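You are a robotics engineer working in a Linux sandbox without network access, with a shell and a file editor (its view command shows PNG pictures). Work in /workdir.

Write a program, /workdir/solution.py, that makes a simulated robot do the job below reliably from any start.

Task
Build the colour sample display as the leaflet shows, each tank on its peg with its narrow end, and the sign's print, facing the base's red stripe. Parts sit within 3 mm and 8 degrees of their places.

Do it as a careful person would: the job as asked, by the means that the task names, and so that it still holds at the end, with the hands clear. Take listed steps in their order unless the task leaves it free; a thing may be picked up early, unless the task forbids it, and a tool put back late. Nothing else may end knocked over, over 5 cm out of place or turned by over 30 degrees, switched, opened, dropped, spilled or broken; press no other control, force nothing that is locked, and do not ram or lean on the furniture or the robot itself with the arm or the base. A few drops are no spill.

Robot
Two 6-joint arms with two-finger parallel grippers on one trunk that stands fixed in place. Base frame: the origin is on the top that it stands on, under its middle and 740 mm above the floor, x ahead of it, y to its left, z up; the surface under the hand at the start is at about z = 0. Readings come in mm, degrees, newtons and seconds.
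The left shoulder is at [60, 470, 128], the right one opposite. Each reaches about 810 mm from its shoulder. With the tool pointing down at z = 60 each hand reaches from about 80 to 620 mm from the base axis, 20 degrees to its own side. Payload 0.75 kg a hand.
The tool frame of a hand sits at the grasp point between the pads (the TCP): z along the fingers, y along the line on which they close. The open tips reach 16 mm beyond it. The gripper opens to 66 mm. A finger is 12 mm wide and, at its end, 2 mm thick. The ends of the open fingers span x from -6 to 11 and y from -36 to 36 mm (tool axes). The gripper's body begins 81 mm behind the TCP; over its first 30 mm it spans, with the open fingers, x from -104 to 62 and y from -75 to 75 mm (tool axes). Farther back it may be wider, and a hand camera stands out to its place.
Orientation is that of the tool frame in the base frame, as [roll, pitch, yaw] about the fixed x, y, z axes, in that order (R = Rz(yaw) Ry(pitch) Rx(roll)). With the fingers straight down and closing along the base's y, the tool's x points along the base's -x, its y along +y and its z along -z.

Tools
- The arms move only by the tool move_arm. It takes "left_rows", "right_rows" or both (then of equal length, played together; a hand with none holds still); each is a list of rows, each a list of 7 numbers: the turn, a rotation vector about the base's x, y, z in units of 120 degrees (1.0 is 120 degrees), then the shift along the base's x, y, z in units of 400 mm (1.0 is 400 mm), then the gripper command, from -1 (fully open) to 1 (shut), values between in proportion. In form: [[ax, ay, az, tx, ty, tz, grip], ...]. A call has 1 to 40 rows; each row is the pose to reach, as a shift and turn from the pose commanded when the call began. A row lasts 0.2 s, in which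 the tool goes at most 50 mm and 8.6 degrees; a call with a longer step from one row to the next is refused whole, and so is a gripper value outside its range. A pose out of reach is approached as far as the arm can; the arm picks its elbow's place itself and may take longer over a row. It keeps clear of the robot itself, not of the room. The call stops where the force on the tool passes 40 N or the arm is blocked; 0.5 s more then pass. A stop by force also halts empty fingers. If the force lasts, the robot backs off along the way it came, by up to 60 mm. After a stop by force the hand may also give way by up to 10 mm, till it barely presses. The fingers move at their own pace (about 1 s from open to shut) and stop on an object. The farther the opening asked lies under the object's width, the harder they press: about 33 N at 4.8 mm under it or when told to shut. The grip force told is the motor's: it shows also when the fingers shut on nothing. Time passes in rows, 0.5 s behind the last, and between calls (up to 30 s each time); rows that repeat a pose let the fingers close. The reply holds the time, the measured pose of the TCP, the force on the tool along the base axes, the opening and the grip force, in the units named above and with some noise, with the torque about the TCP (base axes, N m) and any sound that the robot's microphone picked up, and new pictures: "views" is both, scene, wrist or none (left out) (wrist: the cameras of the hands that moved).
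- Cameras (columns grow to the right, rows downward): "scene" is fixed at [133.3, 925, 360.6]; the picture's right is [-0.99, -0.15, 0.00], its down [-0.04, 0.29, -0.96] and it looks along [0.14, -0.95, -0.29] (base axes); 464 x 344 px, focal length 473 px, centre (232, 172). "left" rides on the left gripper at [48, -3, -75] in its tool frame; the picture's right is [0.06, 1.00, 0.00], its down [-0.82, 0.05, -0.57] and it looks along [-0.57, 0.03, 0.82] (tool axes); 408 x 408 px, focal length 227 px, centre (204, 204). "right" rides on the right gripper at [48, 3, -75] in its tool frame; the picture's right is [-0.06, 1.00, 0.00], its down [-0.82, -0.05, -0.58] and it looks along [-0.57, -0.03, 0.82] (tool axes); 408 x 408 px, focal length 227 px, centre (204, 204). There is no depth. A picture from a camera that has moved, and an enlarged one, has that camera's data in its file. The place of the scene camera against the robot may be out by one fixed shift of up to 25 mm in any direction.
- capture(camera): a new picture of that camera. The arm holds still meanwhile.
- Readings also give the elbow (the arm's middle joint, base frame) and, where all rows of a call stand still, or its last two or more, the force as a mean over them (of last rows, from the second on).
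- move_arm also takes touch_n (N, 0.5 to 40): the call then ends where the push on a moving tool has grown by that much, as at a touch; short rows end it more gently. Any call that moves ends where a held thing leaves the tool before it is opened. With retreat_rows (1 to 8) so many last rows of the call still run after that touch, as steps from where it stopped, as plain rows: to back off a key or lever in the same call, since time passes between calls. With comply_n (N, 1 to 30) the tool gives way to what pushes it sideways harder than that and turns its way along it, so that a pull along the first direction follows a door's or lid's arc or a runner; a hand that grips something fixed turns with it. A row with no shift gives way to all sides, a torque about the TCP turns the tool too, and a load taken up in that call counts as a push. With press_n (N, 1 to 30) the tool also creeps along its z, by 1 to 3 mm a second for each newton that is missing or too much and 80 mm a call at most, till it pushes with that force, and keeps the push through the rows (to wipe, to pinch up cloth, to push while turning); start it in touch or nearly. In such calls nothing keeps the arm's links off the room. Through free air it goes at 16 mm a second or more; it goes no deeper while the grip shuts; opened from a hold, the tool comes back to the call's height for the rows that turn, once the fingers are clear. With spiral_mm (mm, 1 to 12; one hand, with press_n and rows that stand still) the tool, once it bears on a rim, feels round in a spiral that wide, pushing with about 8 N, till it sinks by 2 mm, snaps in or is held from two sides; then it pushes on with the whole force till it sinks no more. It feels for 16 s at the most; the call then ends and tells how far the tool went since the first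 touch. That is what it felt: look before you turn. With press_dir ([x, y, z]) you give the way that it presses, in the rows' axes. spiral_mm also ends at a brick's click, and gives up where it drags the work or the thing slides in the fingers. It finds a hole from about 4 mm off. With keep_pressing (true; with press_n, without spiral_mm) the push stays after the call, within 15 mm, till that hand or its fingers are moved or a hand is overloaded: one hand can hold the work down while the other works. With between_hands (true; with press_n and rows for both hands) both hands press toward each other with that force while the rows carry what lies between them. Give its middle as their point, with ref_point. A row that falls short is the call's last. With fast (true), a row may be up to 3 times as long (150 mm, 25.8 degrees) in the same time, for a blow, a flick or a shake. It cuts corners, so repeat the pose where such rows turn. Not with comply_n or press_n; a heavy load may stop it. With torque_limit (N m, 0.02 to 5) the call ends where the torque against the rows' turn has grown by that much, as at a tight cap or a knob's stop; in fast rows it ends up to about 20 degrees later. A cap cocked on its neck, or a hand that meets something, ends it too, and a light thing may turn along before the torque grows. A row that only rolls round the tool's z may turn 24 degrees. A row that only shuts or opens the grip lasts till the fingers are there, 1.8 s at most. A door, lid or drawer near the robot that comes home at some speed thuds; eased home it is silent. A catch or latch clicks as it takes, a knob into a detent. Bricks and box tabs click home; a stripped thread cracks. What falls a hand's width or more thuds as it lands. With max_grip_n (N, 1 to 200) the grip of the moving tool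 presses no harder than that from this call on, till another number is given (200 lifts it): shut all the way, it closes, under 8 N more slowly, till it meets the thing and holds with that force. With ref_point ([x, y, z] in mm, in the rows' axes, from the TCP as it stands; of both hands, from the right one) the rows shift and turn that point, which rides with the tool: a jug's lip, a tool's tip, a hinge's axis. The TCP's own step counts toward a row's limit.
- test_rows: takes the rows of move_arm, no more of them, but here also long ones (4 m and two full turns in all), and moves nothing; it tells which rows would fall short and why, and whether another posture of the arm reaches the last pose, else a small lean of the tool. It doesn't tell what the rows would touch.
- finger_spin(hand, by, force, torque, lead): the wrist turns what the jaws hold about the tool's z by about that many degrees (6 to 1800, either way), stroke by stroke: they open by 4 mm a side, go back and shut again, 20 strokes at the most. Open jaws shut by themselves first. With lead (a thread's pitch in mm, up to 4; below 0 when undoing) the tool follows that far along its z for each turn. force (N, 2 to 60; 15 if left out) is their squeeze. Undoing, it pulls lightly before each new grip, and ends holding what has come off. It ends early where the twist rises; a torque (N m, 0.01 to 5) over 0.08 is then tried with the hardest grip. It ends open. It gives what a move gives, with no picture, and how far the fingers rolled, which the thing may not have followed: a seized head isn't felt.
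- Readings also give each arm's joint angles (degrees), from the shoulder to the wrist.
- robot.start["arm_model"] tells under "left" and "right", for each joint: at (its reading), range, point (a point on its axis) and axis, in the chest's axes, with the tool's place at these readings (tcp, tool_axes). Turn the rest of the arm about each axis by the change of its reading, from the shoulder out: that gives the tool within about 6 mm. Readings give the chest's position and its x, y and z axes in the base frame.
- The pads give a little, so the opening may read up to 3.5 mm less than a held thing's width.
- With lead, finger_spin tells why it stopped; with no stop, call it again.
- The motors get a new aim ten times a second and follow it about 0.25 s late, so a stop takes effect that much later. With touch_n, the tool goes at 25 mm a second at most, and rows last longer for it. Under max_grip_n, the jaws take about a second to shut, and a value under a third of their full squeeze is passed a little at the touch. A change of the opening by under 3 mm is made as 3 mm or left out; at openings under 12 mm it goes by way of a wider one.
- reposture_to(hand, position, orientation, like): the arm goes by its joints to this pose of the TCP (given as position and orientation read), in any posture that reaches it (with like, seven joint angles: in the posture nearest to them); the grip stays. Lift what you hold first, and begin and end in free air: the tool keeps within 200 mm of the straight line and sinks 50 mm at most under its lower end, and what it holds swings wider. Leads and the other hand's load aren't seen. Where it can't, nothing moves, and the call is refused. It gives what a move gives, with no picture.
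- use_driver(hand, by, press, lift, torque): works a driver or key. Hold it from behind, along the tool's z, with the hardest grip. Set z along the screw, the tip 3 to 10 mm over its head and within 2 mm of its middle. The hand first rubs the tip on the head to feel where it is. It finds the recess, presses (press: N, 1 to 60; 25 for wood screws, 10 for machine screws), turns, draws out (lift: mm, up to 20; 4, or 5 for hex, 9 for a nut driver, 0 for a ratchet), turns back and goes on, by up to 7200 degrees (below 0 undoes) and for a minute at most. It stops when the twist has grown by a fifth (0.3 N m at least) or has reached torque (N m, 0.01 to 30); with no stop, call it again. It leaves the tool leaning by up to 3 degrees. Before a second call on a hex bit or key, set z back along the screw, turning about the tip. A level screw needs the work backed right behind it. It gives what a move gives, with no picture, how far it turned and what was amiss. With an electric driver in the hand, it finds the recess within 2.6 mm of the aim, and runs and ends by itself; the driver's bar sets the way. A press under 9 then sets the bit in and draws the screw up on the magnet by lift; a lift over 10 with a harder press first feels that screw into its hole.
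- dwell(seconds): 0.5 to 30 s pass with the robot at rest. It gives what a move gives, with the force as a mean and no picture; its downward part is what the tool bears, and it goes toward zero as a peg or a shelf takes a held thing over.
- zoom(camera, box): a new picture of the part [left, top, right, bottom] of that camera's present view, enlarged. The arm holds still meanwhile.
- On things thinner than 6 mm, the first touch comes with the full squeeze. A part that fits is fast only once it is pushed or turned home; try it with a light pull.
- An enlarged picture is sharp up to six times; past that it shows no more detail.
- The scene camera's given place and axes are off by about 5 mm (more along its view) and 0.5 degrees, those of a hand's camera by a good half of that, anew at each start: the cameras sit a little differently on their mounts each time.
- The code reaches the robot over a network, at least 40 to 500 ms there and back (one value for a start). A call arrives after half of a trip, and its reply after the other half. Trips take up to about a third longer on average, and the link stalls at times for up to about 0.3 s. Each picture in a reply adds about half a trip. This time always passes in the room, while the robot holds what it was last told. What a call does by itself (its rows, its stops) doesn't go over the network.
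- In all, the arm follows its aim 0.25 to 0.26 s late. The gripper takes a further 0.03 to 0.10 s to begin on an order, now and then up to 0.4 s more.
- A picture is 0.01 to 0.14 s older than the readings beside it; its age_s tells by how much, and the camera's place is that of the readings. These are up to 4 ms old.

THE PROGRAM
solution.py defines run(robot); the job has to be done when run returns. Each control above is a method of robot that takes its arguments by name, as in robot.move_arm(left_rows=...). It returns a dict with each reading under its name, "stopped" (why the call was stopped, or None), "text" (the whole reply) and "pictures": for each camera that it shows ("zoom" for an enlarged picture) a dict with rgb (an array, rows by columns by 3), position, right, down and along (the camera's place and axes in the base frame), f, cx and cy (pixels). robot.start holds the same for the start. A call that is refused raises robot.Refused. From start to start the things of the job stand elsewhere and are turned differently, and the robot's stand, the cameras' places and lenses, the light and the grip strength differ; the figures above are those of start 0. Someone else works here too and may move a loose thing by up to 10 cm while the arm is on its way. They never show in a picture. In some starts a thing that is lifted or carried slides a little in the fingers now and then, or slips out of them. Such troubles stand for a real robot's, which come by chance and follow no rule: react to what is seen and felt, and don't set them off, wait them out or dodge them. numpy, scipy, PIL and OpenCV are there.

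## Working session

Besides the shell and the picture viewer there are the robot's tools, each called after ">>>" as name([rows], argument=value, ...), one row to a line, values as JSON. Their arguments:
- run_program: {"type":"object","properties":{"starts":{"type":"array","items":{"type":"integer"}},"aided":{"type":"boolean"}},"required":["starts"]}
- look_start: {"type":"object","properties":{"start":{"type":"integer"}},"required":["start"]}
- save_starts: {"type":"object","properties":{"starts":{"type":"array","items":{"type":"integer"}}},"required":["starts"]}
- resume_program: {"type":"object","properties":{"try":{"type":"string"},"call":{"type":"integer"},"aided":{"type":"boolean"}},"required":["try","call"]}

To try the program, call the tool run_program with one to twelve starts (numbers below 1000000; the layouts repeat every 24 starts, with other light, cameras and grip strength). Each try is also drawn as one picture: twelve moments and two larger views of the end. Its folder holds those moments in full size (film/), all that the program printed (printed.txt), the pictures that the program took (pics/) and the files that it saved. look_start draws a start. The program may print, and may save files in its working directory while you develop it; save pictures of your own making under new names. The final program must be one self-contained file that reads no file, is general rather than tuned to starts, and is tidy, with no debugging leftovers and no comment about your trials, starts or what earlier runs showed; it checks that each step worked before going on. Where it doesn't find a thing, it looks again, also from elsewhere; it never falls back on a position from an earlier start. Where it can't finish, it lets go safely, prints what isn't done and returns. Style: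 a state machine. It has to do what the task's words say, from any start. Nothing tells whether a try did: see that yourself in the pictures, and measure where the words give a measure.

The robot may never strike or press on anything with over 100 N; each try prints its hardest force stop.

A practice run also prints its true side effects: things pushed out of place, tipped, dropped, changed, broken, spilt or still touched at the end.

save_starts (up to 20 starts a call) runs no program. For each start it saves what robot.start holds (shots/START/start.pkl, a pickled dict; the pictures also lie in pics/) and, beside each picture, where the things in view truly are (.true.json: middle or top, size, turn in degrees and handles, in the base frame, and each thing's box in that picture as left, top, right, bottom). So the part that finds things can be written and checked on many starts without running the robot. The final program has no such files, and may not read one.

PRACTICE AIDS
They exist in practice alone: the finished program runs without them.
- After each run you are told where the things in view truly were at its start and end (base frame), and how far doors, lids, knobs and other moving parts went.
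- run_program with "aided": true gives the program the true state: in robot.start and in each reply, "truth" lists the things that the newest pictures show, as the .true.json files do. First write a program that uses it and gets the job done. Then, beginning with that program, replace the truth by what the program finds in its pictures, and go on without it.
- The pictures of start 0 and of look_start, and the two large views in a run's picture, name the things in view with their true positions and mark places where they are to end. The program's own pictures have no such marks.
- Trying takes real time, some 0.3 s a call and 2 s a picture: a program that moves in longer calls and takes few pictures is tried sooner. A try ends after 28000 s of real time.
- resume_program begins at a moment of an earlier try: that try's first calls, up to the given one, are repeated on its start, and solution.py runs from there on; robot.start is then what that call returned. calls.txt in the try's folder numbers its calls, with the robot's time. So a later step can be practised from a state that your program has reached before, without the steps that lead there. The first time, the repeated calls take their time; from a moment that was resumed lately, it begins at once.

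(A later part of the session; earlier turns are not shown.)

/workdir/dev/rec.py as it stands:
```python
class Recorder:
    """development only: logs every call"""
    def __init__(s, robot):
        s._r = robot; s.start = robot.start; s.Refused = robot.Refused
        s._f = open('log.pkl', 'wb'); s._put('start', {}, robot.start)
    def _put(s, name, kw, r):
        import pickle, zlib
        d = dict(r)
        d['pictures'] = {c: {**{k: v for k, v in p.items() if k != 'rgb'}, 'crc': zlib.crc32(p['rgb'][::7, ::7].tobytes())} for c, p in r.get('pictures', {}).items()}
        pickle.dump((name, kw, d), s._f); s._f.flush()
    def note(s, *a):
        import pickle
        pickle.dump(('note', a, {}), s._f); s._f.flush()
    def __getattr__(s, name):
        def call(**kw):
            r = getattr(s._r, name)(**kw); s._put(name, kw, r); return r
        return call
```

>>> run_program(starts=[184,185,186,187,188,189,190,191,192,193,194,195])

```text
start 184: the program ran to its end; ended at 1165 s after 617 calls; force stops 0; side effects: none; picture: runs/030_start184/film.png
truly, at the start (base frame, mm): black display base middle [276.0, -3.0, 10.0], turned 48.0 degrees; stepped side panel middle [340.0, 364.0, 64.0], turned -81.0 degrees; stepped side panel middle [333.0, 409.0, 64.0], turned -81.0 degrees; pegged shelf middle [423.0, 234.0, 17.0], turned 1.0 degrees; pegged shelf middle [399.0, -229.0, 23.0], turned -1.0 degrees; red sample tank middle [518.0, -479.0, 13.0], turned -146.0 degrees; orange sample tank middle [251.0, -419.0, 13.0], turned 8.0 degrees; yellow sample tank middle [142.0, -239.0, 13.0], turned 90.0 degrees; green sample tank middle [292.0, -304.0, 13.0], turned 99.0 degrees; blue sample tank middle [531.0, -383.0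, 13.0], turned 10.0 degrees; purple sample tank middle [696.0, -301.0, 13.0], turned 167.0 degrees; black sample tank middle [402.0, -361.0, 13.0], turned 31.0 degrees; white sample tank middle [480.0, -343.0, 13.0], turned 3.0 degrees; teal header sign middle [338.0, 319.0, 40.0], turned 9.0 degrees; short black film piece middle [380.0, 562.0, 70.0], turned -180.0 degrees; long black film piece middle [434.0, 643.0, 70.0], turned -180.0 degrees
truly, at the end (base frame, mm): black display base middle [276.0, -3.0, 10.0], turned 48.0 degrees; stepped side panel middle [193.0, -82.0, 66.0], turned 48.0 degrees; stepped side panel middle [345.0, 88.0, 66.0], turned 48.0 degrees; pegged shelf middle [255.0, 16.0, 95.0], turned 48.0 degrees; pegged shelf middle [302.0, -27.0, 57.0], turned 48.0 degrees; red sample tank middle [248.0, -87.0, 69.0], turned 49.0 degrees; orange sample tank middle [284.0, -47.0, 69.0], turned 49.0 degrees; yellow sample tank middle [320.0, -6.0, 69.0], turned 47.0 degrees; blue sample tank middle [200.0, -44.0, 107.0], turned 48.0 degrees; purple sample tank middle [237.0, -4.0, 107.0], turned 49.0 degrees; black sample tank middle [273.0, 36.0, 107.0], turned 47.0 degrees; white sample tank middle [309.0, 76.0, 107.0], turned 48.0 degrees; teal header sign middle [224.0, 45.0, 132.0], turned 48.0 degrees; teal vinyl stripe middle [402.0, 486.0, 70.0], turned -180.0 degrees; short black film piece middle [380.0, 562.0, 70.0], turned -180.0 degrees; slotted rack middle [331.0, 363.0, 9.0], turned -81.0 degrees

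start 185: the program ran to its end; ended at 1399 s after 756 calls; force stops 0; side effects: none; picture: runs/030_start185/film.png
truly, at the start (base frame, mm): black display base middle [293.0, 31.0, 10.0], turned -80.0 degrees; stepped side panel middle [316.0, 413.0, 64.0], turned -87.0 degrees; stepped side panel middle [314.0, 458.0, 64.0], turned -87.0 degrees; pegged shelf middle [280.0, 254.0, 23.0], turned -5.0 degrees; pegged shelf middle [391.0, -185.0, 23.0], turned 3.0 degrees; red sample tank middle [639.0, -210.0, 13.0], turned 110.0 degrees; orange sample tank middle [53.0, -188.0, 13.0], turned 151.0 degrees; yellow sample tank middle [484.0, -406.0, 13.0], turned -5.0 degrees; green sample tank middle [237.0, -328.0, 13.0], turned 32.0 degrees; blue sample tank middle [149.0, -201.0, 13.0], turned -52.0 degrees; purple sample tank middle [464.0, -30.0, 13.0], turned 112.0 degrees; black sample tank middle [324.0, -308.0, 13.0], turned 11.0 degrees; white sample tank middle [421.0, -370.0, 13.0], turned 46.0 degrees; teal header sign middle [310.0, 368.0, 40.0], turned 3.0 degrees; shelf rest middle [352.0, 238.0, 8.0], turned -11.0 degrees; shelf rest middle [391.0, -185.0, 8.0], turned 3.0 degrees
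truly, at the end (base frame, mm): black display base middle [294.0, 31.0, 10.0], turned -80.0 degrees; stepped side panel middle [282.0, 145.0, 66.0], turned -80.0 degrees; stepped side panel middle [323.0, -79.0, 66.0], turned -80.0 degrees; pegged shelf middle [322.0, 37.0, 95.0], turned -80.0 degrees; pegged shelf middle [259.0, 25.0, 57.0], turned -80.0 degrees; red sample tank middle [245.0, 105.0, 69.0], turned -80.0 degrees; orange sample tank middle [254.0, 52.0, 69.0], turned -81.0 degrees; yellow sample tank middle [264.0, -1.0, 69.0], turned -79.0 degrees; green sample tank middle [274.0, -55.0, 69.0], turned -79.0 degrees; blue sample tank middle [307.0, 116.0, 107.0], turned -78.0 degrees; purple sample tank middle [317.0, 63.0, 107.0], turned -80.0 degrees; black sample tank middle [327.0, 10.0, 107.0], turned -81.0 degrees; white sample tank middle [337.0, -43.0, 107.0], turned -79.0 degrees; teal header sign middle [363.0, 42.0, 132.0], turned -80.0 degrees; teal vinyl stripe middle [402.0, 536.0, 70.0], turned -180.0 degrees; slotted rack middle [307.0, 413.0, 9.0], turned -87.0 degrees

start 186: the program ran to its end; ended at 1340 s after 652 calls; force stops 0; side effects: none; picture: runs/030_start186/film.png
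truly, at the start (base frame, mm): black display base middle [358.0, -23.0, 10.0], turned -85.0 degrees; stepped side panel middle [378.0, 382.0, 64.0], turned -90.0 degrees; stepped side panel middle [378.0, 427.0, 64.0], turned -90.0 degrees; pegged shelf middle [331.0, 216.0, 23.0], turned 9.0 degrees; pegged shelf middle [424.0, -221.0, 23.0], turned 0.0 degrees; red sample tank middle [352.0, -364.0, 13.0], turned 76.0 degrees; orange sample tank middle [558.0, -305.0, 13.0], turned 149.0 degrees; yellow sample tank middle [344.0, -504.0, 13.0], turned 90.0 degrees; green sample tank middle [208.0, -166.0, 13.0], turned -123.0 degrees; blue sample tank middle [473.0, -424.0, 13.0], turned 14.0 degrees; purple sample tank middle [512.0, -105.0, 13.0], turned -132.0 degrees; black sample tank middle [372.0, -303.0, 13.0], turned -104.0 degrees; white sample tank middle [104.0, -340.0, 13.0], turned 49.0 degrees; teal header sign middle [369.0, 337.0, 40.0], turned 0.0 degrees; teal vinyl stripe middle [402.0, 486.0, 70.0], turned -180.0 degrees; short black film piece middle [380.0, 562.0, 70.0], turned -180.0 degrees
truly, at the end (base frame, mm): black display base middle [359.0, -23.0, 10.0], turned -85.0 degrees; stepped side panel middle [357.0, 92.0, 66.0], turned -85.0 degrees; stepped side panel middle [378.0, -135.0, 66.0], turned -85.0 degrees; pegged shelf middle [324.0, -26.0, 57.0], turned 95.0 degrees; pegged shelf middle [387.0, -20.0, 95.0], turned 95.0 degrees; red sample tank middle [316.0, 55.0, 69.0], turned -85.0 degrees; orange sample tank middle [321.0, 1.0, 69.0], turned -86.0 degrees; yellow sample tank middle [326.0, -53.0, 69.0], turned -82.0 degrees; green sample tank middle [331.0, -107.0, 69.0], turned -85.0 degrees; blue sample tank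 middle [379.0, 60.0, 107.0], turned -85.0 degrees; purple sample tank middle [385.0, 7.0, 107.0], turned -86.0 degrees; black sample tank middle [389.0, -47.0, 107.0], turned -85.0 degrees; white sample tank middle [395.0, -101.0, 107.0], turned -84.0 degrees; teal header sign middle [429.0, -16.0, 132.0], turned -85.0 degrees; teal vinyl stripe middle [402.0, 486.0, 70.0], turned -180.0 degrees; short black film piece middle [380.0, 562.0, 70.0], turned -180.0 degrees

start 187: the program ran to its end; ended at 936 s after 586 calls; force stops 0; side effects: none; picture: runs/030_start187/film.png
truly, at the start (base frame, mm): black display base middle [213.0, -20.0, 10.0], turned -82.0 degrees; stepped side panel middle [338.0, 326.0, 64.0], turned -96.0 degrees; stepped side panel middle [342.0, 370.0, 64.0], turned -96.0 degrees; pegged shelf middle [462.0, 59.0, 7.0], turned 100.0 degrees; pegged shelf middle [303.0, -269.0, 23.0], turned 8.0 degrees; red sample tank middle [651.0, -356.0, 13.0], turned 144.0 degrees; orange sample tank middle [396.0, -159.0, 13.0], turned 90.0 degrees; yellow sample tank middle [461.0, -370.0, 13.0], turned -56.0 degrees; green sample tank middle [168.0, -360.0, 13.0], turned -36.0 degrees; blue sample tank middle [481.0, -255.0, 13.0], turned -154.0 degrees; purple sample tank middle [419.0, -454.0, 13.0], turned -39.0 degrees; black sample tank middle [264.0, -391.0, 13.0], turned -53.0 degrees; white sample tank middle [498.0, -446.0, 13.0], turned 73.0 degrees; teal header sign middle [325.0, 282.0, 40.0], turned -6.0 degrees; shelf rest middle [352.0, 208.0, 8.0], turned -4.0 degrees; shelf rest middle [303.0, -269.0, 8.0], turned 8.0 degrees
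truly, at the end (base frame, mm): black display base middle [213.0, -20.0, 10.0], turned -82.0 degrees; stepped side panel middle [206.0, 95.0, 66.0], turned -82.0 degrees; stepped side panel middle [239.0, -131.0, 66.0], turned -82.0 degrees; pegged shelf middle [241.0, -15.0, 95.0], turned 98.0 degrees; pegged shelf middle [178.0, -24.0, 57.0], turned 98.0 degrees; red sample tank middle [167.0, 56.0, 69.0], turned -81.0 degrees; orange sample tank middle [175.0, 3.0, 69.0], turned -82.0 degrees; yellow sample tank middle [182.0, -50.0, 69.0], turned -81.0 degrees; green sample tank middle [190.0, -104.0, 69.0], turned -80.0 degrees; blue sample tank middle [230.0, 65.0, 107.0], turned -82.0 degrees; purple sample tank middle [238.0, 11.0, 107.0], turned -82.0 degrees; black sample tank middle [245.0, -42.0, 107.0], turned -81.0 degrees; white sample tank middle [254.0, -95.0, 107.0], turned -81.0 degrees; teal header sign middle [283.0, -8.0, 132.0], turned -82.0 degrees; teal vinyl stripe middle [402.0, 486.0, 70.0], turned -180.0 degrees; slotted rack middle [329.0, 327.0, 9.0], turned -96.0 degrees

start 188: the program ran to its end; ended at 1022 s after 595 calls; force stops 0; side effects: none; picture: runs/030_start188/film.png
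truly, at the start (base frame, mm): black display base middle [242.0, 7.0, 10.0], turned 163.0 degrees; stepped side panel middle [366.0, 315.0, 64.0], turned -93.0 degrees; stepped side panel middle [369.0, 360.0, 64.0], turned -93.0 degrees; pegged shelf middle [506.0, 100.0, 7.0], turned 86.0 degrees; pegged shelf middle [332.0, -217.0, 23.0], turned 8.0 degrees; red sample tank middle [501.0, -193.0, 13.0], turned -13.0 degrees; yellow sample tank middle [656.0, -447.0, 13.0], turned 87.0 degrees; green sample tank middle [394.0, -495.0, 13.0], turned -3.0 degrees; blue sample tank middle [328.0, -350.0, 13.0], turned -93.0 degrees; purple sample tank middle [462.0, -371.0, 13.0], turned 131.0 degrees; black sample tank middle [199.0, -404.0, 13.0], turned -159.0 degrees; white sample tank middle [474.0, -116.0, 13.0], turned -30.0 degrees; teal header sign middle [355.0, 271.0, 40.0], turned -3.0 degrees; shelf rest middle [380.0, 200.0, 8.0], turned 0.0 degrees; shelf rest middle [332.0, -217.0, 8.0], turned 8.0 degrees; sample display leaflet middle [663.0, -14.0, 133.0], turned -89.0 degrees
truly, at the end (base frame, mm): black display base middle [242.0, 7.0, 10.0], turned 163.0 degrees; stepped side panel middle [349.0, -35.0, 66.0], turned 163.0 degrees; stepped side panel middle [131.0, 31.0, 66.0], turned 163.0 degrees; pegged shelf middle [235.0, -20.0, 95.0], turned 163.0 degrees; pegged shelf middle [253.0, 42.0, 57.0], turned 163.0 degrees; red sample tank middle [331.0, 18.0, 69.0], turned 163.0 degrees; orange sample tank middle [279.0, 34.0, 69.0], turned 166.0 degrees; yellow sample tank middle [228.0, 50.0, 69.0], turned 162.0 degrees; green sample tank middle [176.0, 65.0, 69.0], turned 163.0 degrees; blue sample tank middle [312.0, -43.0, 107.0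], turned 162.0 degrees; black sample tank middle [209.0, -11.0, 107.0], turned 163.0 degrees; white sample tank middle [158.0, 4.0, 107.0], turned 163.0 degrees; teal header sign middle [223.0, -61.0, 132.0], turned 163.0 degrees; teal vinyl stripe middle [402.0, 486.0, 70.0], turned -180.0 degrees; short black film piece middle [380.0, 562.0, 70.0], turned -180.0 degrees; slotted rack middle [357.0, 316.0, 9.0], turned -93.0 degrees

start 189: the program ran to its end; ended at 1473 s after 717 calls; force stops 0; side effects: none; picture: runs/030_start189/film.png
truly, at the start (base frame, mm): black display base middle [377.0, 57.0, 10.0], turned 84.0 degrees; stepped side panel middle [351.0, 377.0, 64.0], turned -92.0 degrees; stepped side panel middle [353.0, 422.0, 64.0], turned -92.0 degrees; pegged shelf middle [341.0, 257.0, 23.0], turned 2.0 degrees; pegged shelf middle [342.0, -166.0, 23.0], turned 2.0 degrees; red sample tank middle [128.0, -252.0, 13.0], turned -84.0 degrees; orange sample tank middle [358.0, -413.0, 13.0], turned -82.0 degrees; yellow sample tank middle [530.0, -351.0, 13.0], turned 114.0 degrees; green sample tank middle [97.0, -326.0, 13.0], turned 3.0 degrees; blue sample tank middle [243.0, -418.0, 13.0], turned 0.0 degrees; purple sample tank middle [351.0, -310.0, 13.0], turned 48.0 degrees; black sample tank middle [116.0, -75.0, 13.0], turned -20.0 degrees; white sample tank middle [180.0, -61.0, 13.0], turned 177.0 degrees; teal header sign middle [340.0, 333.0, 40.0], turned -2.0 degrees; shelf rest middle [342.0, -166.0, 8.0], turned 2.0 degrees; sample display leaflet middle [621.0, 8.0, 133.0], turned -90.0 degrees
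truly, at the end (base frame, mm): black display base middle [377.0, 57.0, 10.0], turned 84.0 degrees; stepped side panel middle [356.0, -56.0, 66.0], turned 84.0 degrees; stepped side panel middle [381.0, 171.0, 66.0], turned 84.0 degrees; pegged shelf middle [349.0, 60.0, 95.0], turned 84.0 degrees; pegged shelf middle [414.0, 53.0, 57.0], turned 84.0 degrees; red sample tank middle [404.0, -27.0, 69.0], turned 83.0 degrees; orange sample tank middle [411.0, 26.0, 69.0], turned 84.0 degrees; yellow sample tank middle [417.0, 79.0, 69.0], turned 83.0 degrees; green sample tank middle [423.0, 133.0, 69.0], turned 84.0 degrees; blue sample tank middle [341.0, -20.0, 107.0], turned 83.0 degrees; purple sample tank middle [346.0, 33.0, 107.0], turned 84.0 degrees; black sample tank middle [353.0, 87.0, 107.0], turned 83.0 degrees; teal header sign middle [308.0, 64.0, 132.0], turned 84.0 degrees; teal vinyl stripe middle [352.0, 536.0, 70.0], turned -180.0 degrees; slotted rack middle [342.0, 405.0, 9.0], turned -83.0 degrees; short black film piece middle [330.0, 612.0, 70.0], turned -180.0 degrees
Not done: white tank, there is no way to take it to its place.

start 190: the program ran to its end; ended at 1493 s after 721 calls; force stops 0; side effects: none; picture: runs/030_start190/film.png
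truly, at the start (base frame, mm): black display base middle [276.0, 61.0, 10.0], turned 0.0 degrees; stepped side panel middle [413.0, 399.0, 64.0], turned -105.0 degrees; stepped side panel middle [425.0, 442.0, 64.0], turned -105.0 degrees; pegged shelf middle [295.0, 259.0, 23.0], turned 0.0 degrees; pegged shelf middle [339.0, -187.0, 23.0], turned -2.0 degrees; red sample tank middle [346.0, -304.0, 13.0], turned -92.0 degrees; orange sample tank middle [634.0, -213.0, 13.0], turned 125.0 degrees; yellow sample tank middle [436.0, -90.0, 13.0], turned -87.0 degrees; blue sample tank middle [315.0, -69.0, 13.0], turned 72.0 degrees; purple sample tank middle [290.0, -428.0, 13.0], turned -148.0 degrees; black sample tank middle [143.0, -141.0, 13.0], turned 173.0 degrees; white sample tank middle [550.0, -213.0, 13.0], turned 50.0 degrees; teal header sign middle [392.0, 358.0, 40.0], turned -15.0 degrees; shelf rest middle [295.0, 259.0, 8.0], turned 0.0 degrees; shelf rest middle [339.0, -187.0, 8.0], turned -2.0 degrees; sample display leaflet middle [581.0, 52.0, 133.0], turned -90.0 degrees
truly, at the end (base frame, mm): black display base middle [277.0, 75.0, 10.0], turned -4.0 degrees; stepped side panel middle [164.0, 93.0, 66.0], turned -4.0 degrees; stepped side panel middle [392.0, 76.0, 66.0], turned -4.0 degrees; pegged shelf middle [275.0, 40.0, 57.0], turned 176.0 degrees; pegged shelf middle [279.0, 103.0, 95.0], turned -4.0 degrees; red sample tank middle [194.0, 46.0, 69.0], turned -4.0 degrees; orange sample tank middle [248.0, 42.0, 69.0], turned -5.0 degrees; yellow sample tank middle [301.0, 38.0, 69.0], turned -4.0 degrees; purple sample tank middle [252.0, 105.0, 107.0], turned -4.0 degrees; black sample tank middle [306.0, 101.0, 107.0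], turned -4.0 degrees; white sample tank middle [360.0, 97.0, 107.0], turned -3.0 degrees; teal header sign middle [282.0, 146.0, 132.0], turned -4.0 degrees; short black film piece middle [330.0, 612.0, 70.0], turned -180.0 degrees; slotted rack middle [403.0, 402.0, 9.0], turned -105.0 degrees; shelf rest middle [295.0, 259.0, 8.0], turned 0.0 degrees; liner block middle [409.0, 620.0, 35.0], turned -90.0 degrees
Not done: green tank, there is no way to take it to its place.

start 191: the program ran to its end; ended at 973 s after 641 calls; force stops 0; side effects: none; picture: runs/030_start191/film.png
truly, at the start (base frame, mm): black display base middle [326.0, -53.0, 10.0], turned -89.0 degrees; stepped side panel middle [359.0, 308.0, 64.0], turned -87.0 degrees; stepped side panel middle [356.0, 353.0, 64.0], turned -87.0 degrees; pegged shelf middle [285.0, 183.0, 22.0], turned 18.0 degrees; pegged shelf middle [353.0, -259.0, 23.0], turned 2.0 degrees; red sample tank middle [271.0, -575.0, 13.0], turned -16.0 degrees; orange sample tank middle [330.0, -429.0, 13.0], turned 21.0 degrees; yellow sample tank middle [452.0, -111.0, 13.0], turned -166.0 degrees; green sample tank middle [80.0, -266.0, 13.0], turned -51.0 degrees; blue sample tank middle [456.0, -438.0, 13.0], turned 176.0 degrees; purple sample tank middle [549.0, -473.0, 13.0], turned 78.0 degrees; black sample tank middle [486.0, -334.0, 13.0], turned 60.0 degrees; white sample tank middle [453.0, -570.0, 13.0], turned -132.0 degrees; teal header sign middle [352.0, 262.0, 40.0], turned 3.0 degrees; teal vinyl stripe middle [402.0, 436.0, 70.0], turned -180.0 degrees; short black film piece middle [380.0, 512.0, 70.0], turned -180.0 degrees
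truly, at the end (base frame, mm): black display base middle [326.0, -53.0, 10.0], turned -89.0 degrees; stepped side panel middle [334.0, 61.0, 66.0], turned -89.0 degrees; stepped side panel middle [337.0, -167.0, 66.0], turned -89.0 degrees; pegged shelf middle [355.0, -52.0, 95.0], turned -89.0 degrees; pegged shelf middle [291.0, -53.0, 57.0], turned 90.0 degrees; red sample tank middle [290.0, 28.0, 69.0], turned -90.0 degrees; orange sample tank middle [291.0, -26.0, 69.0], turned -89.0 degrees; yellow sample tank middle [291.0, -80.0, 69.0], turned -88.0 degrees; green sample tank middle [291.0, -134.0, 69.0], turned -91.0 degrees; blue sample tank middle [354.0, 29.0, 107.0], turned -89.0 degrees; purple sample tank middle [355.0, -25.0, 107.0], turned -89.0 degrees; black sample tank middle [355.0, -79.0, 107.0], turned -88.0 degrees; white sample tank middle [356.0, -133.0, 107.0], turned -88.0 degrees; teal header sign middle [396.0, -51.0, 132.0], turned -89.0 degrees; teal vinyl stripe middle [402.0, 436.0, 70.0], turned -180.0 degrees; short black film piece middle [380.0, 512.0, 70.0], turned -180.0 degrees

start 192: the program ran to its end; ended at 1006 s after 594 calls; force stops 0; side effects: none; picture: runs/030_start192/film.png
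truly, at the start (base frame, mm): black display base middle [227.0, 12.0, 10.0], turned -170.0 degrees; stepped side panel middle [333.0, 395.0, 64.0], turned -98.0 degrees; stepped side panel middle [339.0, 440.0, 64.0], turned -98.0 degrees; pegged shelf middle [261.0, 238.0, 20.0], turned 4.0 degrees; pegged shelf middle [279.0, -164.0, 23.0], turned 9.0 degrees; red sample tank middle [427.0, -39.0, 13.0], turned -91.0 degrees; orange sample tank middle [364.0, -290.0, 13.0], turned 129.0 degrees; yellow sample tank middle [571.0, -222.0, 13.0], turned -38.0 degrees; green sample tank middle [207.0, -266.0, 13.0], turned -85.0 degrees; blue sample tank middle [123.0, -280.0, 13.0], turned 34.0 degrees; purple sample tank middle [284.0, -338.0, 13.0], turned -86.0 degrees; black sample tank middle [418.0, -429.0, 13.0], turned 107.0 degrees; white sample tank middle [457.0, -351.0, 13.0], turned -11.0 degrees; teal header sign middle [317.0, 352.0, 40.0], turned -8.0 degrees; shelf rest middle [279.0, -164.0, 8.0], turned 9.0 degrees; shelf rest middle [377.0, 231.0, 8.0], turned -19.0 degrees
truly, at the end (base frame, mm): black display base middle [227.0, 11.0, 10.0], turned -170.0 degrees; stepped side panel middle [341.0, 23.0, 66.0], turned -170.0 degrees; stepped side panel middle [116.0, -18.0, 66.0], turned -170.0 degrees; pegged shelf middle [220.0, 47.0, 57.0], turned -170.0 degrees; pegged shelf middle [232.0, -16.0, 95.0], turned -170.0 degrees; red sample tank middle [300.0, 62.0, 69.0], turned -170.0 degrees; orange sample tank middle [247.0, 52.0, 69.0], turned -168.0 degrees; yellow sample tank middle [194.0, 42.0, 69.0], turned -170.0 degrees; green sample tank middle [141.0, 33.0, 69.0], turned -170.0 degrees; blue sample tank middle [312.0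, -1.0, 107.0], turned -169.0 degrees; purple sample tank middle [259.0, -10.0, 107.0], turned -171.0 degrees; black sample tank middle [206.0, -20.0, 107.0], turned -170.0 degrees; white sample tank middle [153.0, -30.0, 107.0], turned -168.0 degrees; teal header sign middle [240.0, -58.0, 132.0], turned -170.0 degrees; teal vinyl stripe middle [352.0, 536.0, 70.0], turned -180.0 degrees; slotted rack middle [324.0, 396.0, 9.0], turned -98.0 degrees

start 193: the program ran to its end; ended at 1114 s after 649 calls; force stops 0; side effects: none; picture: runs/030_start193/film.png
truly, at the start (base frame, mm): black display base middle [311.0, 57.0, 10.0], turned -82.0 degrees; stepped side panel middle [299.0, 362.0, 64.0], turned -85.0 degrees; stepped side panel middle [296.0, 407.0, 64.0], turned -85.0 degrees; pegged shelf middle [504.0, 121.0, 15.0], turned -92.0 degrees; pegged shelf middle [400.0, -178.0, 23.0], turned 1.0 degrees; red sample tank middle [236.0, -158.0, 13.0], turned 168.0 degrees; yellow sample tank middle [436.0, -480.0, 13.0], turned -110.0 degrees; green sample tank middle [286.0, -262.0, 13.0], turned 1.0 degrees; blue sample tank middle [395.0, -307.0, 13.0], turned 97.0 degrees; purple sample tank middle [143.0, -362.0, 13.0], turned -54.0 degrees; black sample tank middle [356.0, -395.0, 13.0], turned 10.0 degrees; white sample tank middle [492.0, -269.0, 13.0], turned -101.0 degrees; teal header sign middle [294.0, 317.0, 40.0], turned 5.0 degrees; shelf rest middle [400.0, -178.0, 8.0], turned 1.0 degrees; shelf rest middle [395.0, 248.0, 8.0], turned 3.0 degrees; sample display leaflet middle [655.0, -35.0, 133.0], turned -88.0 degrees
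truly, at the end (base frame, mm): black display base middle [311.0, 57.0, 10.0], turned -82.0 degrees; stepped side panel middle [304.0, 171.0, 66.0], turned -82.0 degrees; stepped side panel middle [337.0, -55.0, 66.0], turned -82.0 degrees; pegged shelf middle [340.0, 61.0, 95.0], turned -82.0 degrees; pegged shelf middle [276.0, 52.0, 57.0], turned -82.0 degrees; red sample tank middle [265.0, 132.0, 69.0], turned -81.0 degrees; orange sample tank middle [272.0, 79.0, 69.0], turned -81.0 degrees; yellow sample tank middle [281.0, 26.0, 69.0], turned -81.0 degrees; green sample tank middle [288.0, -28.0, 69.0], turned -81.0 degrees; purple sample tank middle [336.0, 87.0, 107.0], turned -82.0 degrees; black sample tank middle [344.0, 34.0, 107.0], turned -82.0 degrees; white sample tank middle [352.0, -20.0, 107.0], turned -82.0 degrees; teal header sign middle [381.0, 68.0, 132.0], turned -82.0 degrees; slotted rack middle [290.0, 362.0, 9.0], turned -85.0 degrees; short black film piece middle [380.0, 612.0, 70.0], turned -180.0 degrees; shelf rest middle [355.0, 249.0, 8.0], turned 0.0 degrees

start 194: the program ran to its end; ended at 1049 s after 600 calls; force stops 0; side effects: none; picture: runs/030_start194/film.png
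truly, at the start (base frame, mm): black display base middle [326.0, -72.0, 10.0], turned -91.0 degrees; stepped side panel middle [296.0, 325.0, 64.0], turned -88.0 degrees; stepped side panel middle [295.0, 370.0, 64.0], turned -88.0 degrees; pegged shelf middle [197.0, 168.0, 23.0], turned 169.0 degrees; pegged shelf middle [124.0, -271.0, 16.0], turned 2.0 degrees; red sample tank middle [461.0, -432.0, 13.0], turned 77.0 degrees; orange sample tank middle [466.0, -131.0, 13.0], turned -70.0 degrees; yellow sample tank middle [303.0, -398.0, 13.0], turned 50.0 degrees; green sample tank middle [495.0, -568.0, 13.0], turned -91.0 degrees; blue sample tank middle [614.0, -353.0, 13.0], turned -20.0 degrees; purple sample tank middle [472.0, -261.0, 13.0], turned -173.0 degrees; black sample tank middle [561.0, -452.0, 13.0], turned 118.0 degrees; white sample tank middle [486.0, -341.0, 13.0], turned -171.0 degrees; teal header sign middle [289.0, 280.0, 40.0], turned 2.0 degrees; shelf rest middle [265.0, 169.0, 8.0], turned -2.0 degrees; shelf rest middle [305.0, -266.0, 8.0], turned -3.0 degrees
truly, at the end (base frame, mm): black display base middle [326.0, -72.0, 10.0], turned -91.0 degrees; stepped side panel middle [337.0, 42.0, 66.0], turned -91.0 degrees; stepped side panel middle [333.0, -186.0, 66.0], turned -91.0 degrees; pegged shelf middle [290.0, -71.0, 57.0], turned -91.0 degrees; pegged shelf middle [354.0, -73.0, 95.0], turned -91.0 degrees; red sample tank middle [292.0, 10.0, 69.0], turned -92.0 degrees; orange sample tank middle [290.0, -44.0, 69.0], turned -91.0 degrees; yellow sample tank middle [290.0, -98.0, 69.0], turned -90.0 degrees; green sample tank middle [289.0, -152.0, 69.0], turned -91.0 degrees; blue sample tank middle [356.0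, 8.0, 107.0], turned -91.0 degrees; purple sample tank middle [355.0, -46.0, 107.0], turned -93.0 degrees; black sample tank middle [353.0, -100.0, 107.0], turned -92.0 degrees; white sample tank middle [352.0, -154.0, 107.0], turned -92.0 degrees; teal header sign middle [396.0, -72.0, 132.0], turned -91.0 degrees; teal vinyl stripe middle [402.0, 436.0, 70.0], turned -180.0 degrees; short black film piece middle [380.0, 512.0, 70.0], turned -180.0 degrees

start 195: the program ran to its end; ended at 955 s after 596 calls; force stops 0; side effects: none; picture: runs/030_start195/film.png
truly, at the start (base frame, mm): black display base middle [277.0, -36.0, 10.0], turned 4.0 degrees; stepped side panel middle [325.0, 346.0, 64.0], turned -94.0 degrees; stepped side panel middle [328.0, 391.0, 64.0], turned -94.0 degrees; pegged shelf middle [380.0, 159.0, 23.0], turned -9.0 degrees; pegged shelf middle [330.0, -247.0, 23.0], turned 9.0 degrees; red sample tank middle [403.0, -363.0, 13.0], turned -17.0 degrees; orange sample tank middle [388.0, -471.0, 13.0], turned 126.0 degrees; yellow sample tank middle [597.0, -302.0, 13.0], turned -153.0 degrees; green sample tank middle [235.0, -353.0, 13.0], turned 47.0 degrees; blue sample tank middle [499.0, -387.0, 13.0], turned 151.0 degrees; purple sample tank middle [515.0, -141.0, 13.0], turned -127.0 degrees; black sample tank middle [218.0, -438.0, 13.0], turned 179.0 degrees; white sample tank middle [485.0, -6.0, 13.0], turned -7.0 degrees; teal header sign middle [313.0, 302.0, 40.0], turned -4.0 degrees; shelf rest middle [380.0, 159.0, 8.0], turned -9.0 degrees; shelf rest middle [330.0, -247.0, 8.0], turned 9.0 degrees
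truly, at the end (base frame, mm): black display base middle [277.0, -36.0, 10.0], turned 4.0 degrees; stepped side panel middle [163.0, -35.0, 66.0], turned 4.0 degrees; stepped side panel middle [391.0, -19.0, 66.0], turned 4.0 degrees; pegged shelf middle [280.0, -72.0, 57.0], turned 4.0 degrees; pegged shelf middle [276.0, -8.0, 95.0], turned -176.0 degrees; orange sample tank middle [253.0, -74.0, 69.0], turned 4.0 degrees; yellow sample tank middle [307.0, -69.0, 69.0], turned 3.0 degrees; green sample tank middle [361.0, -66.0, 69.0], turned 5.0 degrees; purple sample tank middle [249.0, -9.0, 107.0], turned 4.0 degrees; black sample tank middle [303.0, -6.0, 107.0], turned 3.0 degrees; white sample tank middle [357.0, -2.0, 107.0], turned 4.0 degrees; teal header sign middle [272.0, 34.0, 132.0], turned 4.0 degrees; slotted rack middle [315.0, 347.0, 9.0], turned -94.0 degrees; shelf rest middle [330.0, -247.0, 8.0], turned 9.0 degrees; shelf rest middle [380.0, 159.0, 8.0], turned -9.0 degrees
```

View /workdir/runs/030_start189/film.png

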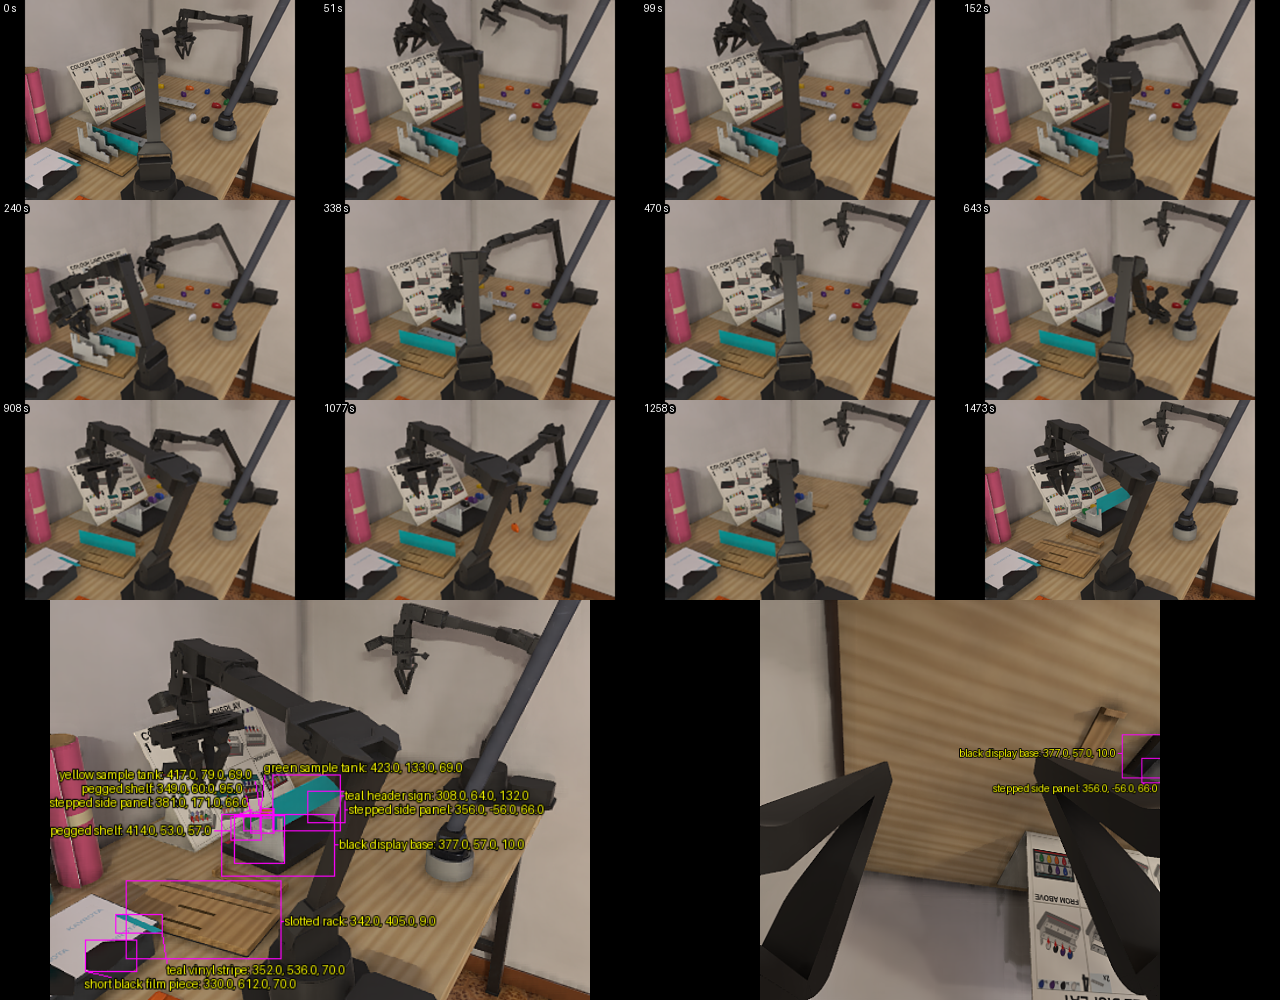

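View /workdir/runs/030_start190/film.png

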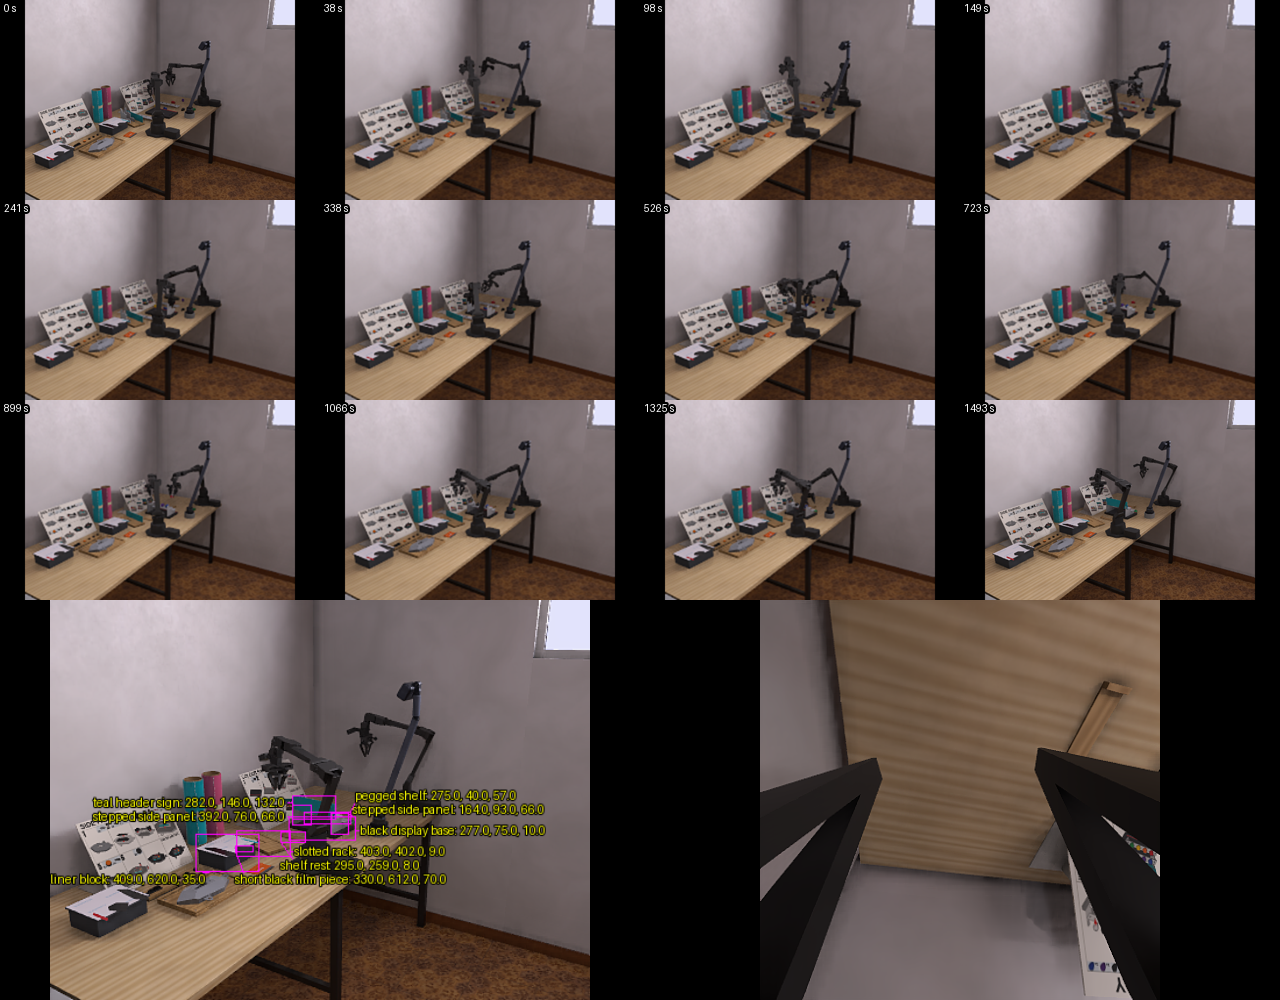

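```bash
cd /workdir && ls runs/030_start189 runs/030_start189/film; ls runs/030_start189/pics | wc -l; ls runs/030_start189/pics | head -5; head -c 1500 runs/030_start189/calls.txt; cat dev/lastpics.py; cat dev/build.py
```

```text
runs/030_start189:
calls.txt
film
film.png
pics
printed.txt
solution.py

runs/030_start189/film:
00_0s.png
01_51s.png
02_99s.png
03_152s.png
04_240s.png
05_338s.png
06_470s.png
07_643s.png
08_908s.png
09_1077s.png
10_1258s.png
11_1473s.png
346
000_left.json
000_left.png
000_right.json
000_right.png
000_scene.json
1 3.2 s move_arm
2 3.5 s capture
3 6.3 s move_arm
4 6.6 s capture
5 8.7 s move_arm
6 11.0 s move_arm
7 11.3 s capture
8 15.6 s move_arm
9 15.9 s capture
10 19.4 s move_arm
11 19.8 s capture
12 29.2 s move_arm
13 29.5 s capture
14 32.8 s move_arm
15 33.1 s capture
16 36.3 s move_arm
17 36.6 s capture
18 39.3 s move_arm
19 39.6 s capture
20 42.7 s move_arm
21 43.0 s capture
22 46.8 s move_arm
23 47.1 s capture
24 50.8 s move_arm
25 51.2 s capture
26 62.0 s move_arm
27 62.3 s capture
28 65.1 s move_arm
29 65.4 s capture
30 69.1 s move_arm
31 74.6 s move_arm
32 76.0 s move_arm
33 76.3 s capture
34 79.2 s move_arm
35 82.8 s move_arm
36 84.3 s move_arm
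37 84.6 s capture
38 92.4 s move_arm
39 92.7 s capture
40 95.6 s move_arm
41 98.8 s move_arm
42 99.2 s capture
43 102.0 s move_arm
44 102.4 s capture
45 111.4 s move_arm
46 111.8 s capture
47 118.9 s move_arm
48 119.3 s capture
49 122.6 s move_arm
50 127.0 s move_arm
51 127.3 s capture
52 131.7 s move_arm
53 135.1 s move_arm
54 136.7 s move_arm
55 136.9 s capture
56 141.6 s move_arm
57 144.0 s move_arm
58 145.3 s move_arm
59 145.6 s capture
60 151.5 s move_arm
61 151.8 s capture
62 154.8 s move_arm
63 155.1 s capture
64 158.4 s move_arm
65 161.7 s move_arm
66 163.1 s move_arm
67 163.4 s capture
68 166.8 s move_arm
69 171.2 s move_arm
70 172.6 s move_arm
71 172.8 s capture
72 184.3 s move_arm
73 184.7 s capture
74 188.0 s capture
75 191.6 s move_arm
76 191.9 s capture
77 200.7 s move_arm
78 201.1 s capture
79 227.7 s move_arm
80 228.0"""sheet of the last pictures that the program took: python3 dev/lastpics.py N RUNDIR... """
import sys,glob
from PIL import Image,ImageDraw
n=int(sys.argv[1]);rows=sys.argv[2:];per=8;k=(n+per-1)//per;w=190
S=Image.new('RGB',(w*per,w*k*len(rows)))
for j,r in enumerate(rows):
    fs=sorted(glob.glob(f'runs/{r}/pics/*.png'),key=lambda f:int(f.split('/')[-1].split('_')[0]))[-n:]
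    for i,f in enumerate(fs):
        im=Image.open(f).convert('RGB').resize((w,w));ImageDraw.Draw(im).text((3,3),r[-3:]+' '+f.split('/')[-1],fill='yellow');S.paste(im,(w*(i%per),w*(k*j+i//per)))
S.save('tmp/last.png')
import sys,glob
src=''.join(open(f).read() for f in sorted(glob.glob('/workdir/src/*.py')))
if len(sys.argv)>1:
    src+='\n\n'+open('/workdir/dev/rec.py').read()+''.join('\n\n'+open(a).read() for a in sys.argv[1:])
open('/workdir/solution.py','w').write(src)
```

```bash
cd /workdir && cat > dev/sheet.py <<'EOF'
"""sheet of a plain run's pictures between two times: python3 dev/sheet.py RUNDIR T0 T1 [step]"""
import sys,glob
from PIL import Image,ImageDraw
r=sys.argv[1];t0,t1=map(float,sys.argv[2:4]);step=int(sys.argv[4]) if len(sys.argv)>4 else 1
calls=[l.split() for l in open(f'runs/{r}/calls.txt')];calls=[(int(c[0]),float(c[1])) for c in calls if c[3] in('capture','zoom')]
fs=sorted(glob.glob(f'runs/{r}/pics/*.png'),key=lambda f:int(f.split('/')[-1].split('_')[0]));fs=[f for f in fs if int(f.split('/')[-1].split('_')[0])>0]
print(len(calls),len(fs),fs[:3],fs[-2:])
P=[(c,f) for c,f in zip(calls[-len(fs):],fs) if t0<=c[1]<=t1][::step];per=6 if len(P)<=30 else 8;w=1560//per
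S=Image.new('RGB',(w*per,w*((len(P)+per-1)//per)))
for i,(c,f) in enumerate(P):
    im=Image.open(f).convert('RGB').resize((w,w));ImageDraw.Draw(im).text((3,3),f'{c[0]} {c[1]:.0f}s '+f.split('/')[-1],fill='yellow');S.paste(im,(w*(i%per),w*(i//per)))
S.save('tmp/sheet.png')
EOF
ls runs/030_start189/pics | grep png | sort -n | tr '\n' ' ' | cut -c1-1500; echo; grep -cE "capture|zoom" runs/030_start189/calls.txt; cat runs/030_start189/printed.txt; cat runs/030_start189/pics/$(ls runs/030_start189/pics | grep json | tail -1)
```

```text
000_left.png 000_right.png 000_scene.png 002_left.png 005_left.png 008_left.png 011_left.png 013_left.png 016_left.png 018_right.png 021_right.png 023_right.png 026_right.png 028_right.png 031_right.png 034_right.png 036_right.png 042_right.png 047_right.png 050_right.png 054_right.png 056_right.png 059_right.png 062_left.png 066_left.png 071_left.png 076_left.png 078_left.png 081_left.png 086_left.png 091_left.png 094_left.png 095_left.png 097_left.png 100_left.png 103_zoom.png 106_zoom.png 118_left.png 119_zoom.png 121_left.png 122_zoom.png 130_left.png 132_zoom.png 135_left.png 136_zoom.png 149_left.png 150_zoom.png 154_zoom.png 155_zoom.png 159_left.png 163_zoom.png 175_left.png 176_zoom.png 179_left.png 180_zoom.png 190_left.png 191_zoom.png 196_zoom.png 197_zoom.png 200_right.png 202_zoom.png 218_right.png 219_left.png 221_right.png 222_left.png 240_right.png 241_zoom.png 245_zoom.png 246_zoom.png 249_left.png 251_zoom.png 264_left.png 265_right.png 267_left.png 268_zoom.png 278_left.png 280_zoom.png 284_left.png 285_zoom.png 287_zoom.png 290_zoom.png 300_zoom.png 302_zoom.png 318_right.png 322_zoom.png 325_zoom.png 328_zoom.png 338_zoom.png 340_right.png 352_right.png 357_zoom.png 362_zoom.png 366_zoom.png 377_zoom.png 379_left.png 390_left.png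 394_left.png 397_zoom.png 400_zoom.png 414_zoom.png 415_right.png 418_right.png 420_zoom.png 422_zoom.png 430_zoom.png 432_zoom.png 445_zoom.png 448_zoom.png 450_zoom.png 453_zoom.png 455_zoom.png 457_zoom.png 460_zoom.png 470_z

170
Not done: white tank, there is no way to take it to its place.
{"position": [374.0, -34.0, 349.7], "right": [0.8377, 0.5457, 0.0246], "down": [0.5461, -0.8357, -0.0575], "along": [-0.0108, 0.0617, -0.9981], "f": 734.2, "cx": -58.3, "cy": 660.6, "age_s": 0.117}
```

```bash
cd /workdir && python3 dev/sheet.py 030_start189 640 960
```

```text
170 170 ['runs/030_start189/pics/002_left.png', 'runs/030_start189/pics/005_left.png', 'runs/030_start189/pics/008_left.png'] ['runs/030_start189/pics/770_zoom.png', 'runs/030_start189/pics/771_zoom.png']
```

View /workdir/tmp/sheet.png

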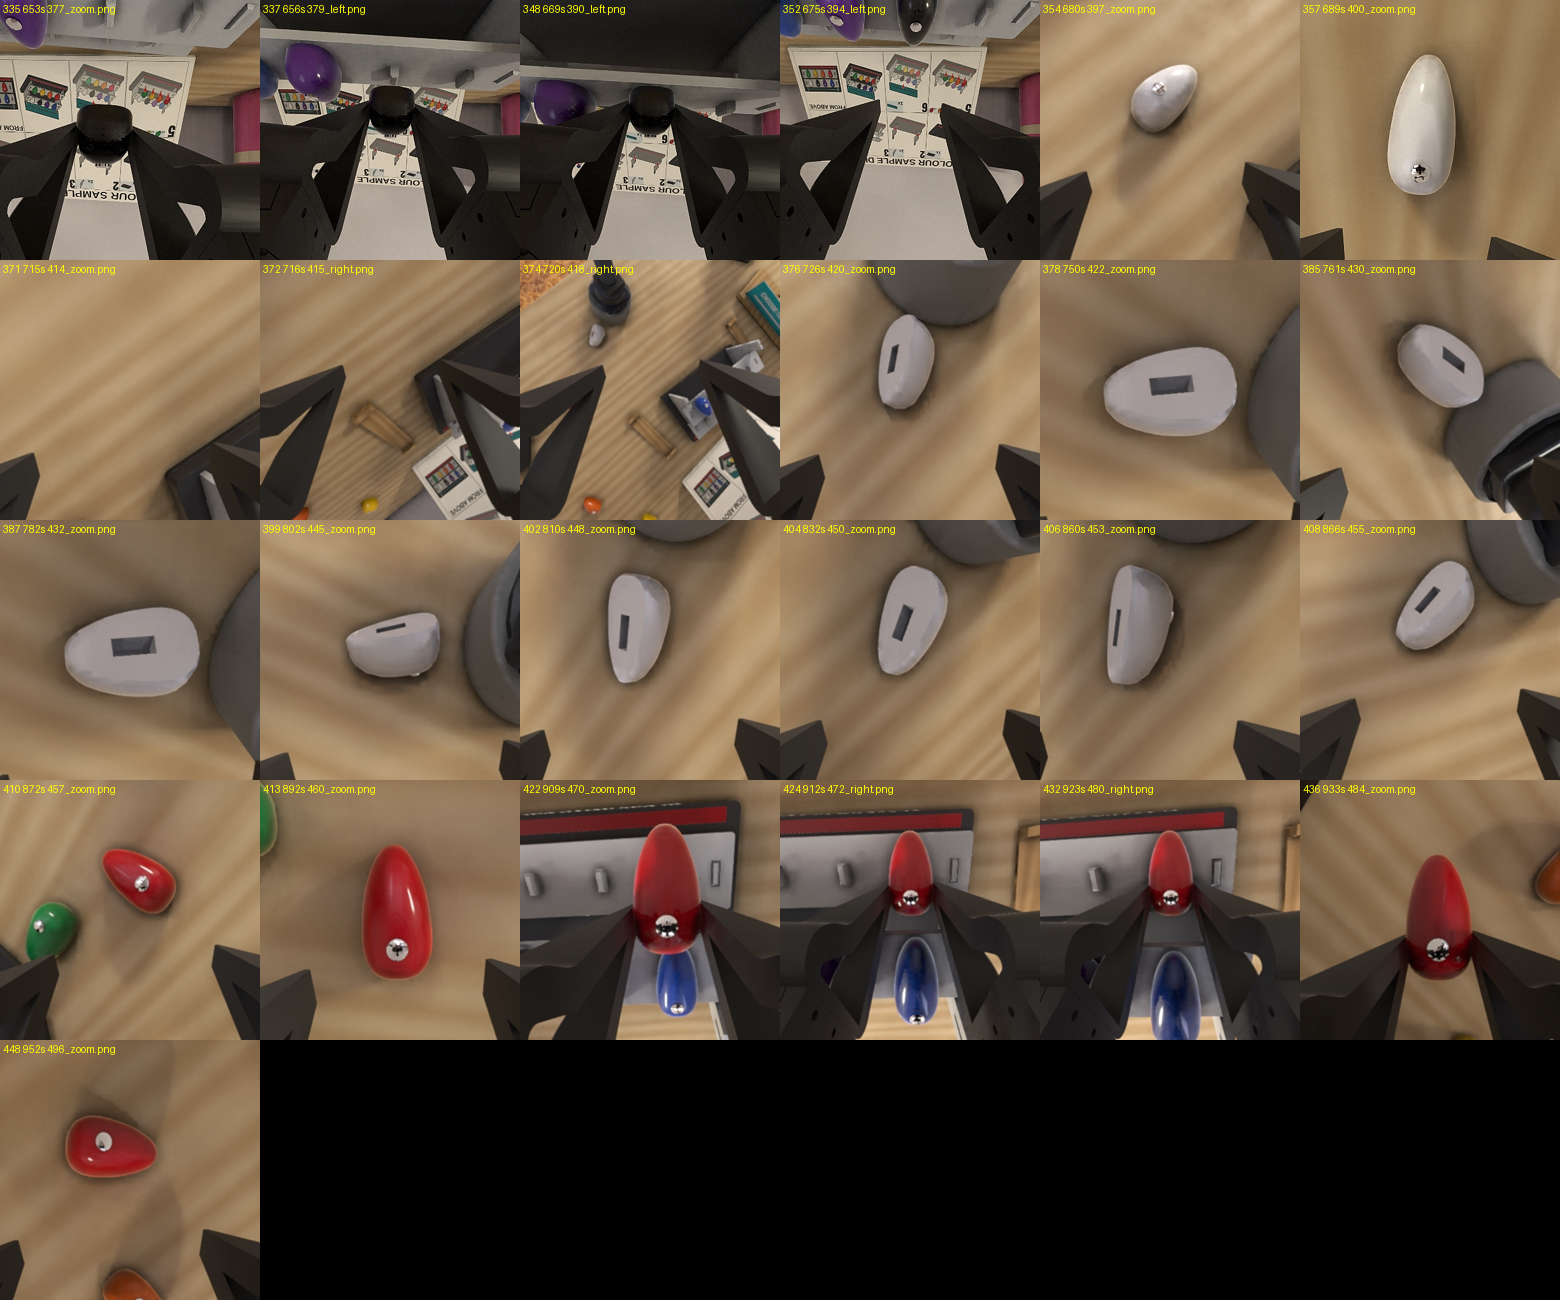

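```bash
cd /workdir && python3 dev/sheet.py 030_start190 1040 1420
```

```text
185 185 ['runs/030_start190/pics/002_left.png', 'runs/030_start190/pics/005_left.png', 'runs/030_start190/pics/009_left.png'] ['runs/030_start190/pics/777_zoom.png', 'runs/030_start190/pics/778_zoom.png']
```

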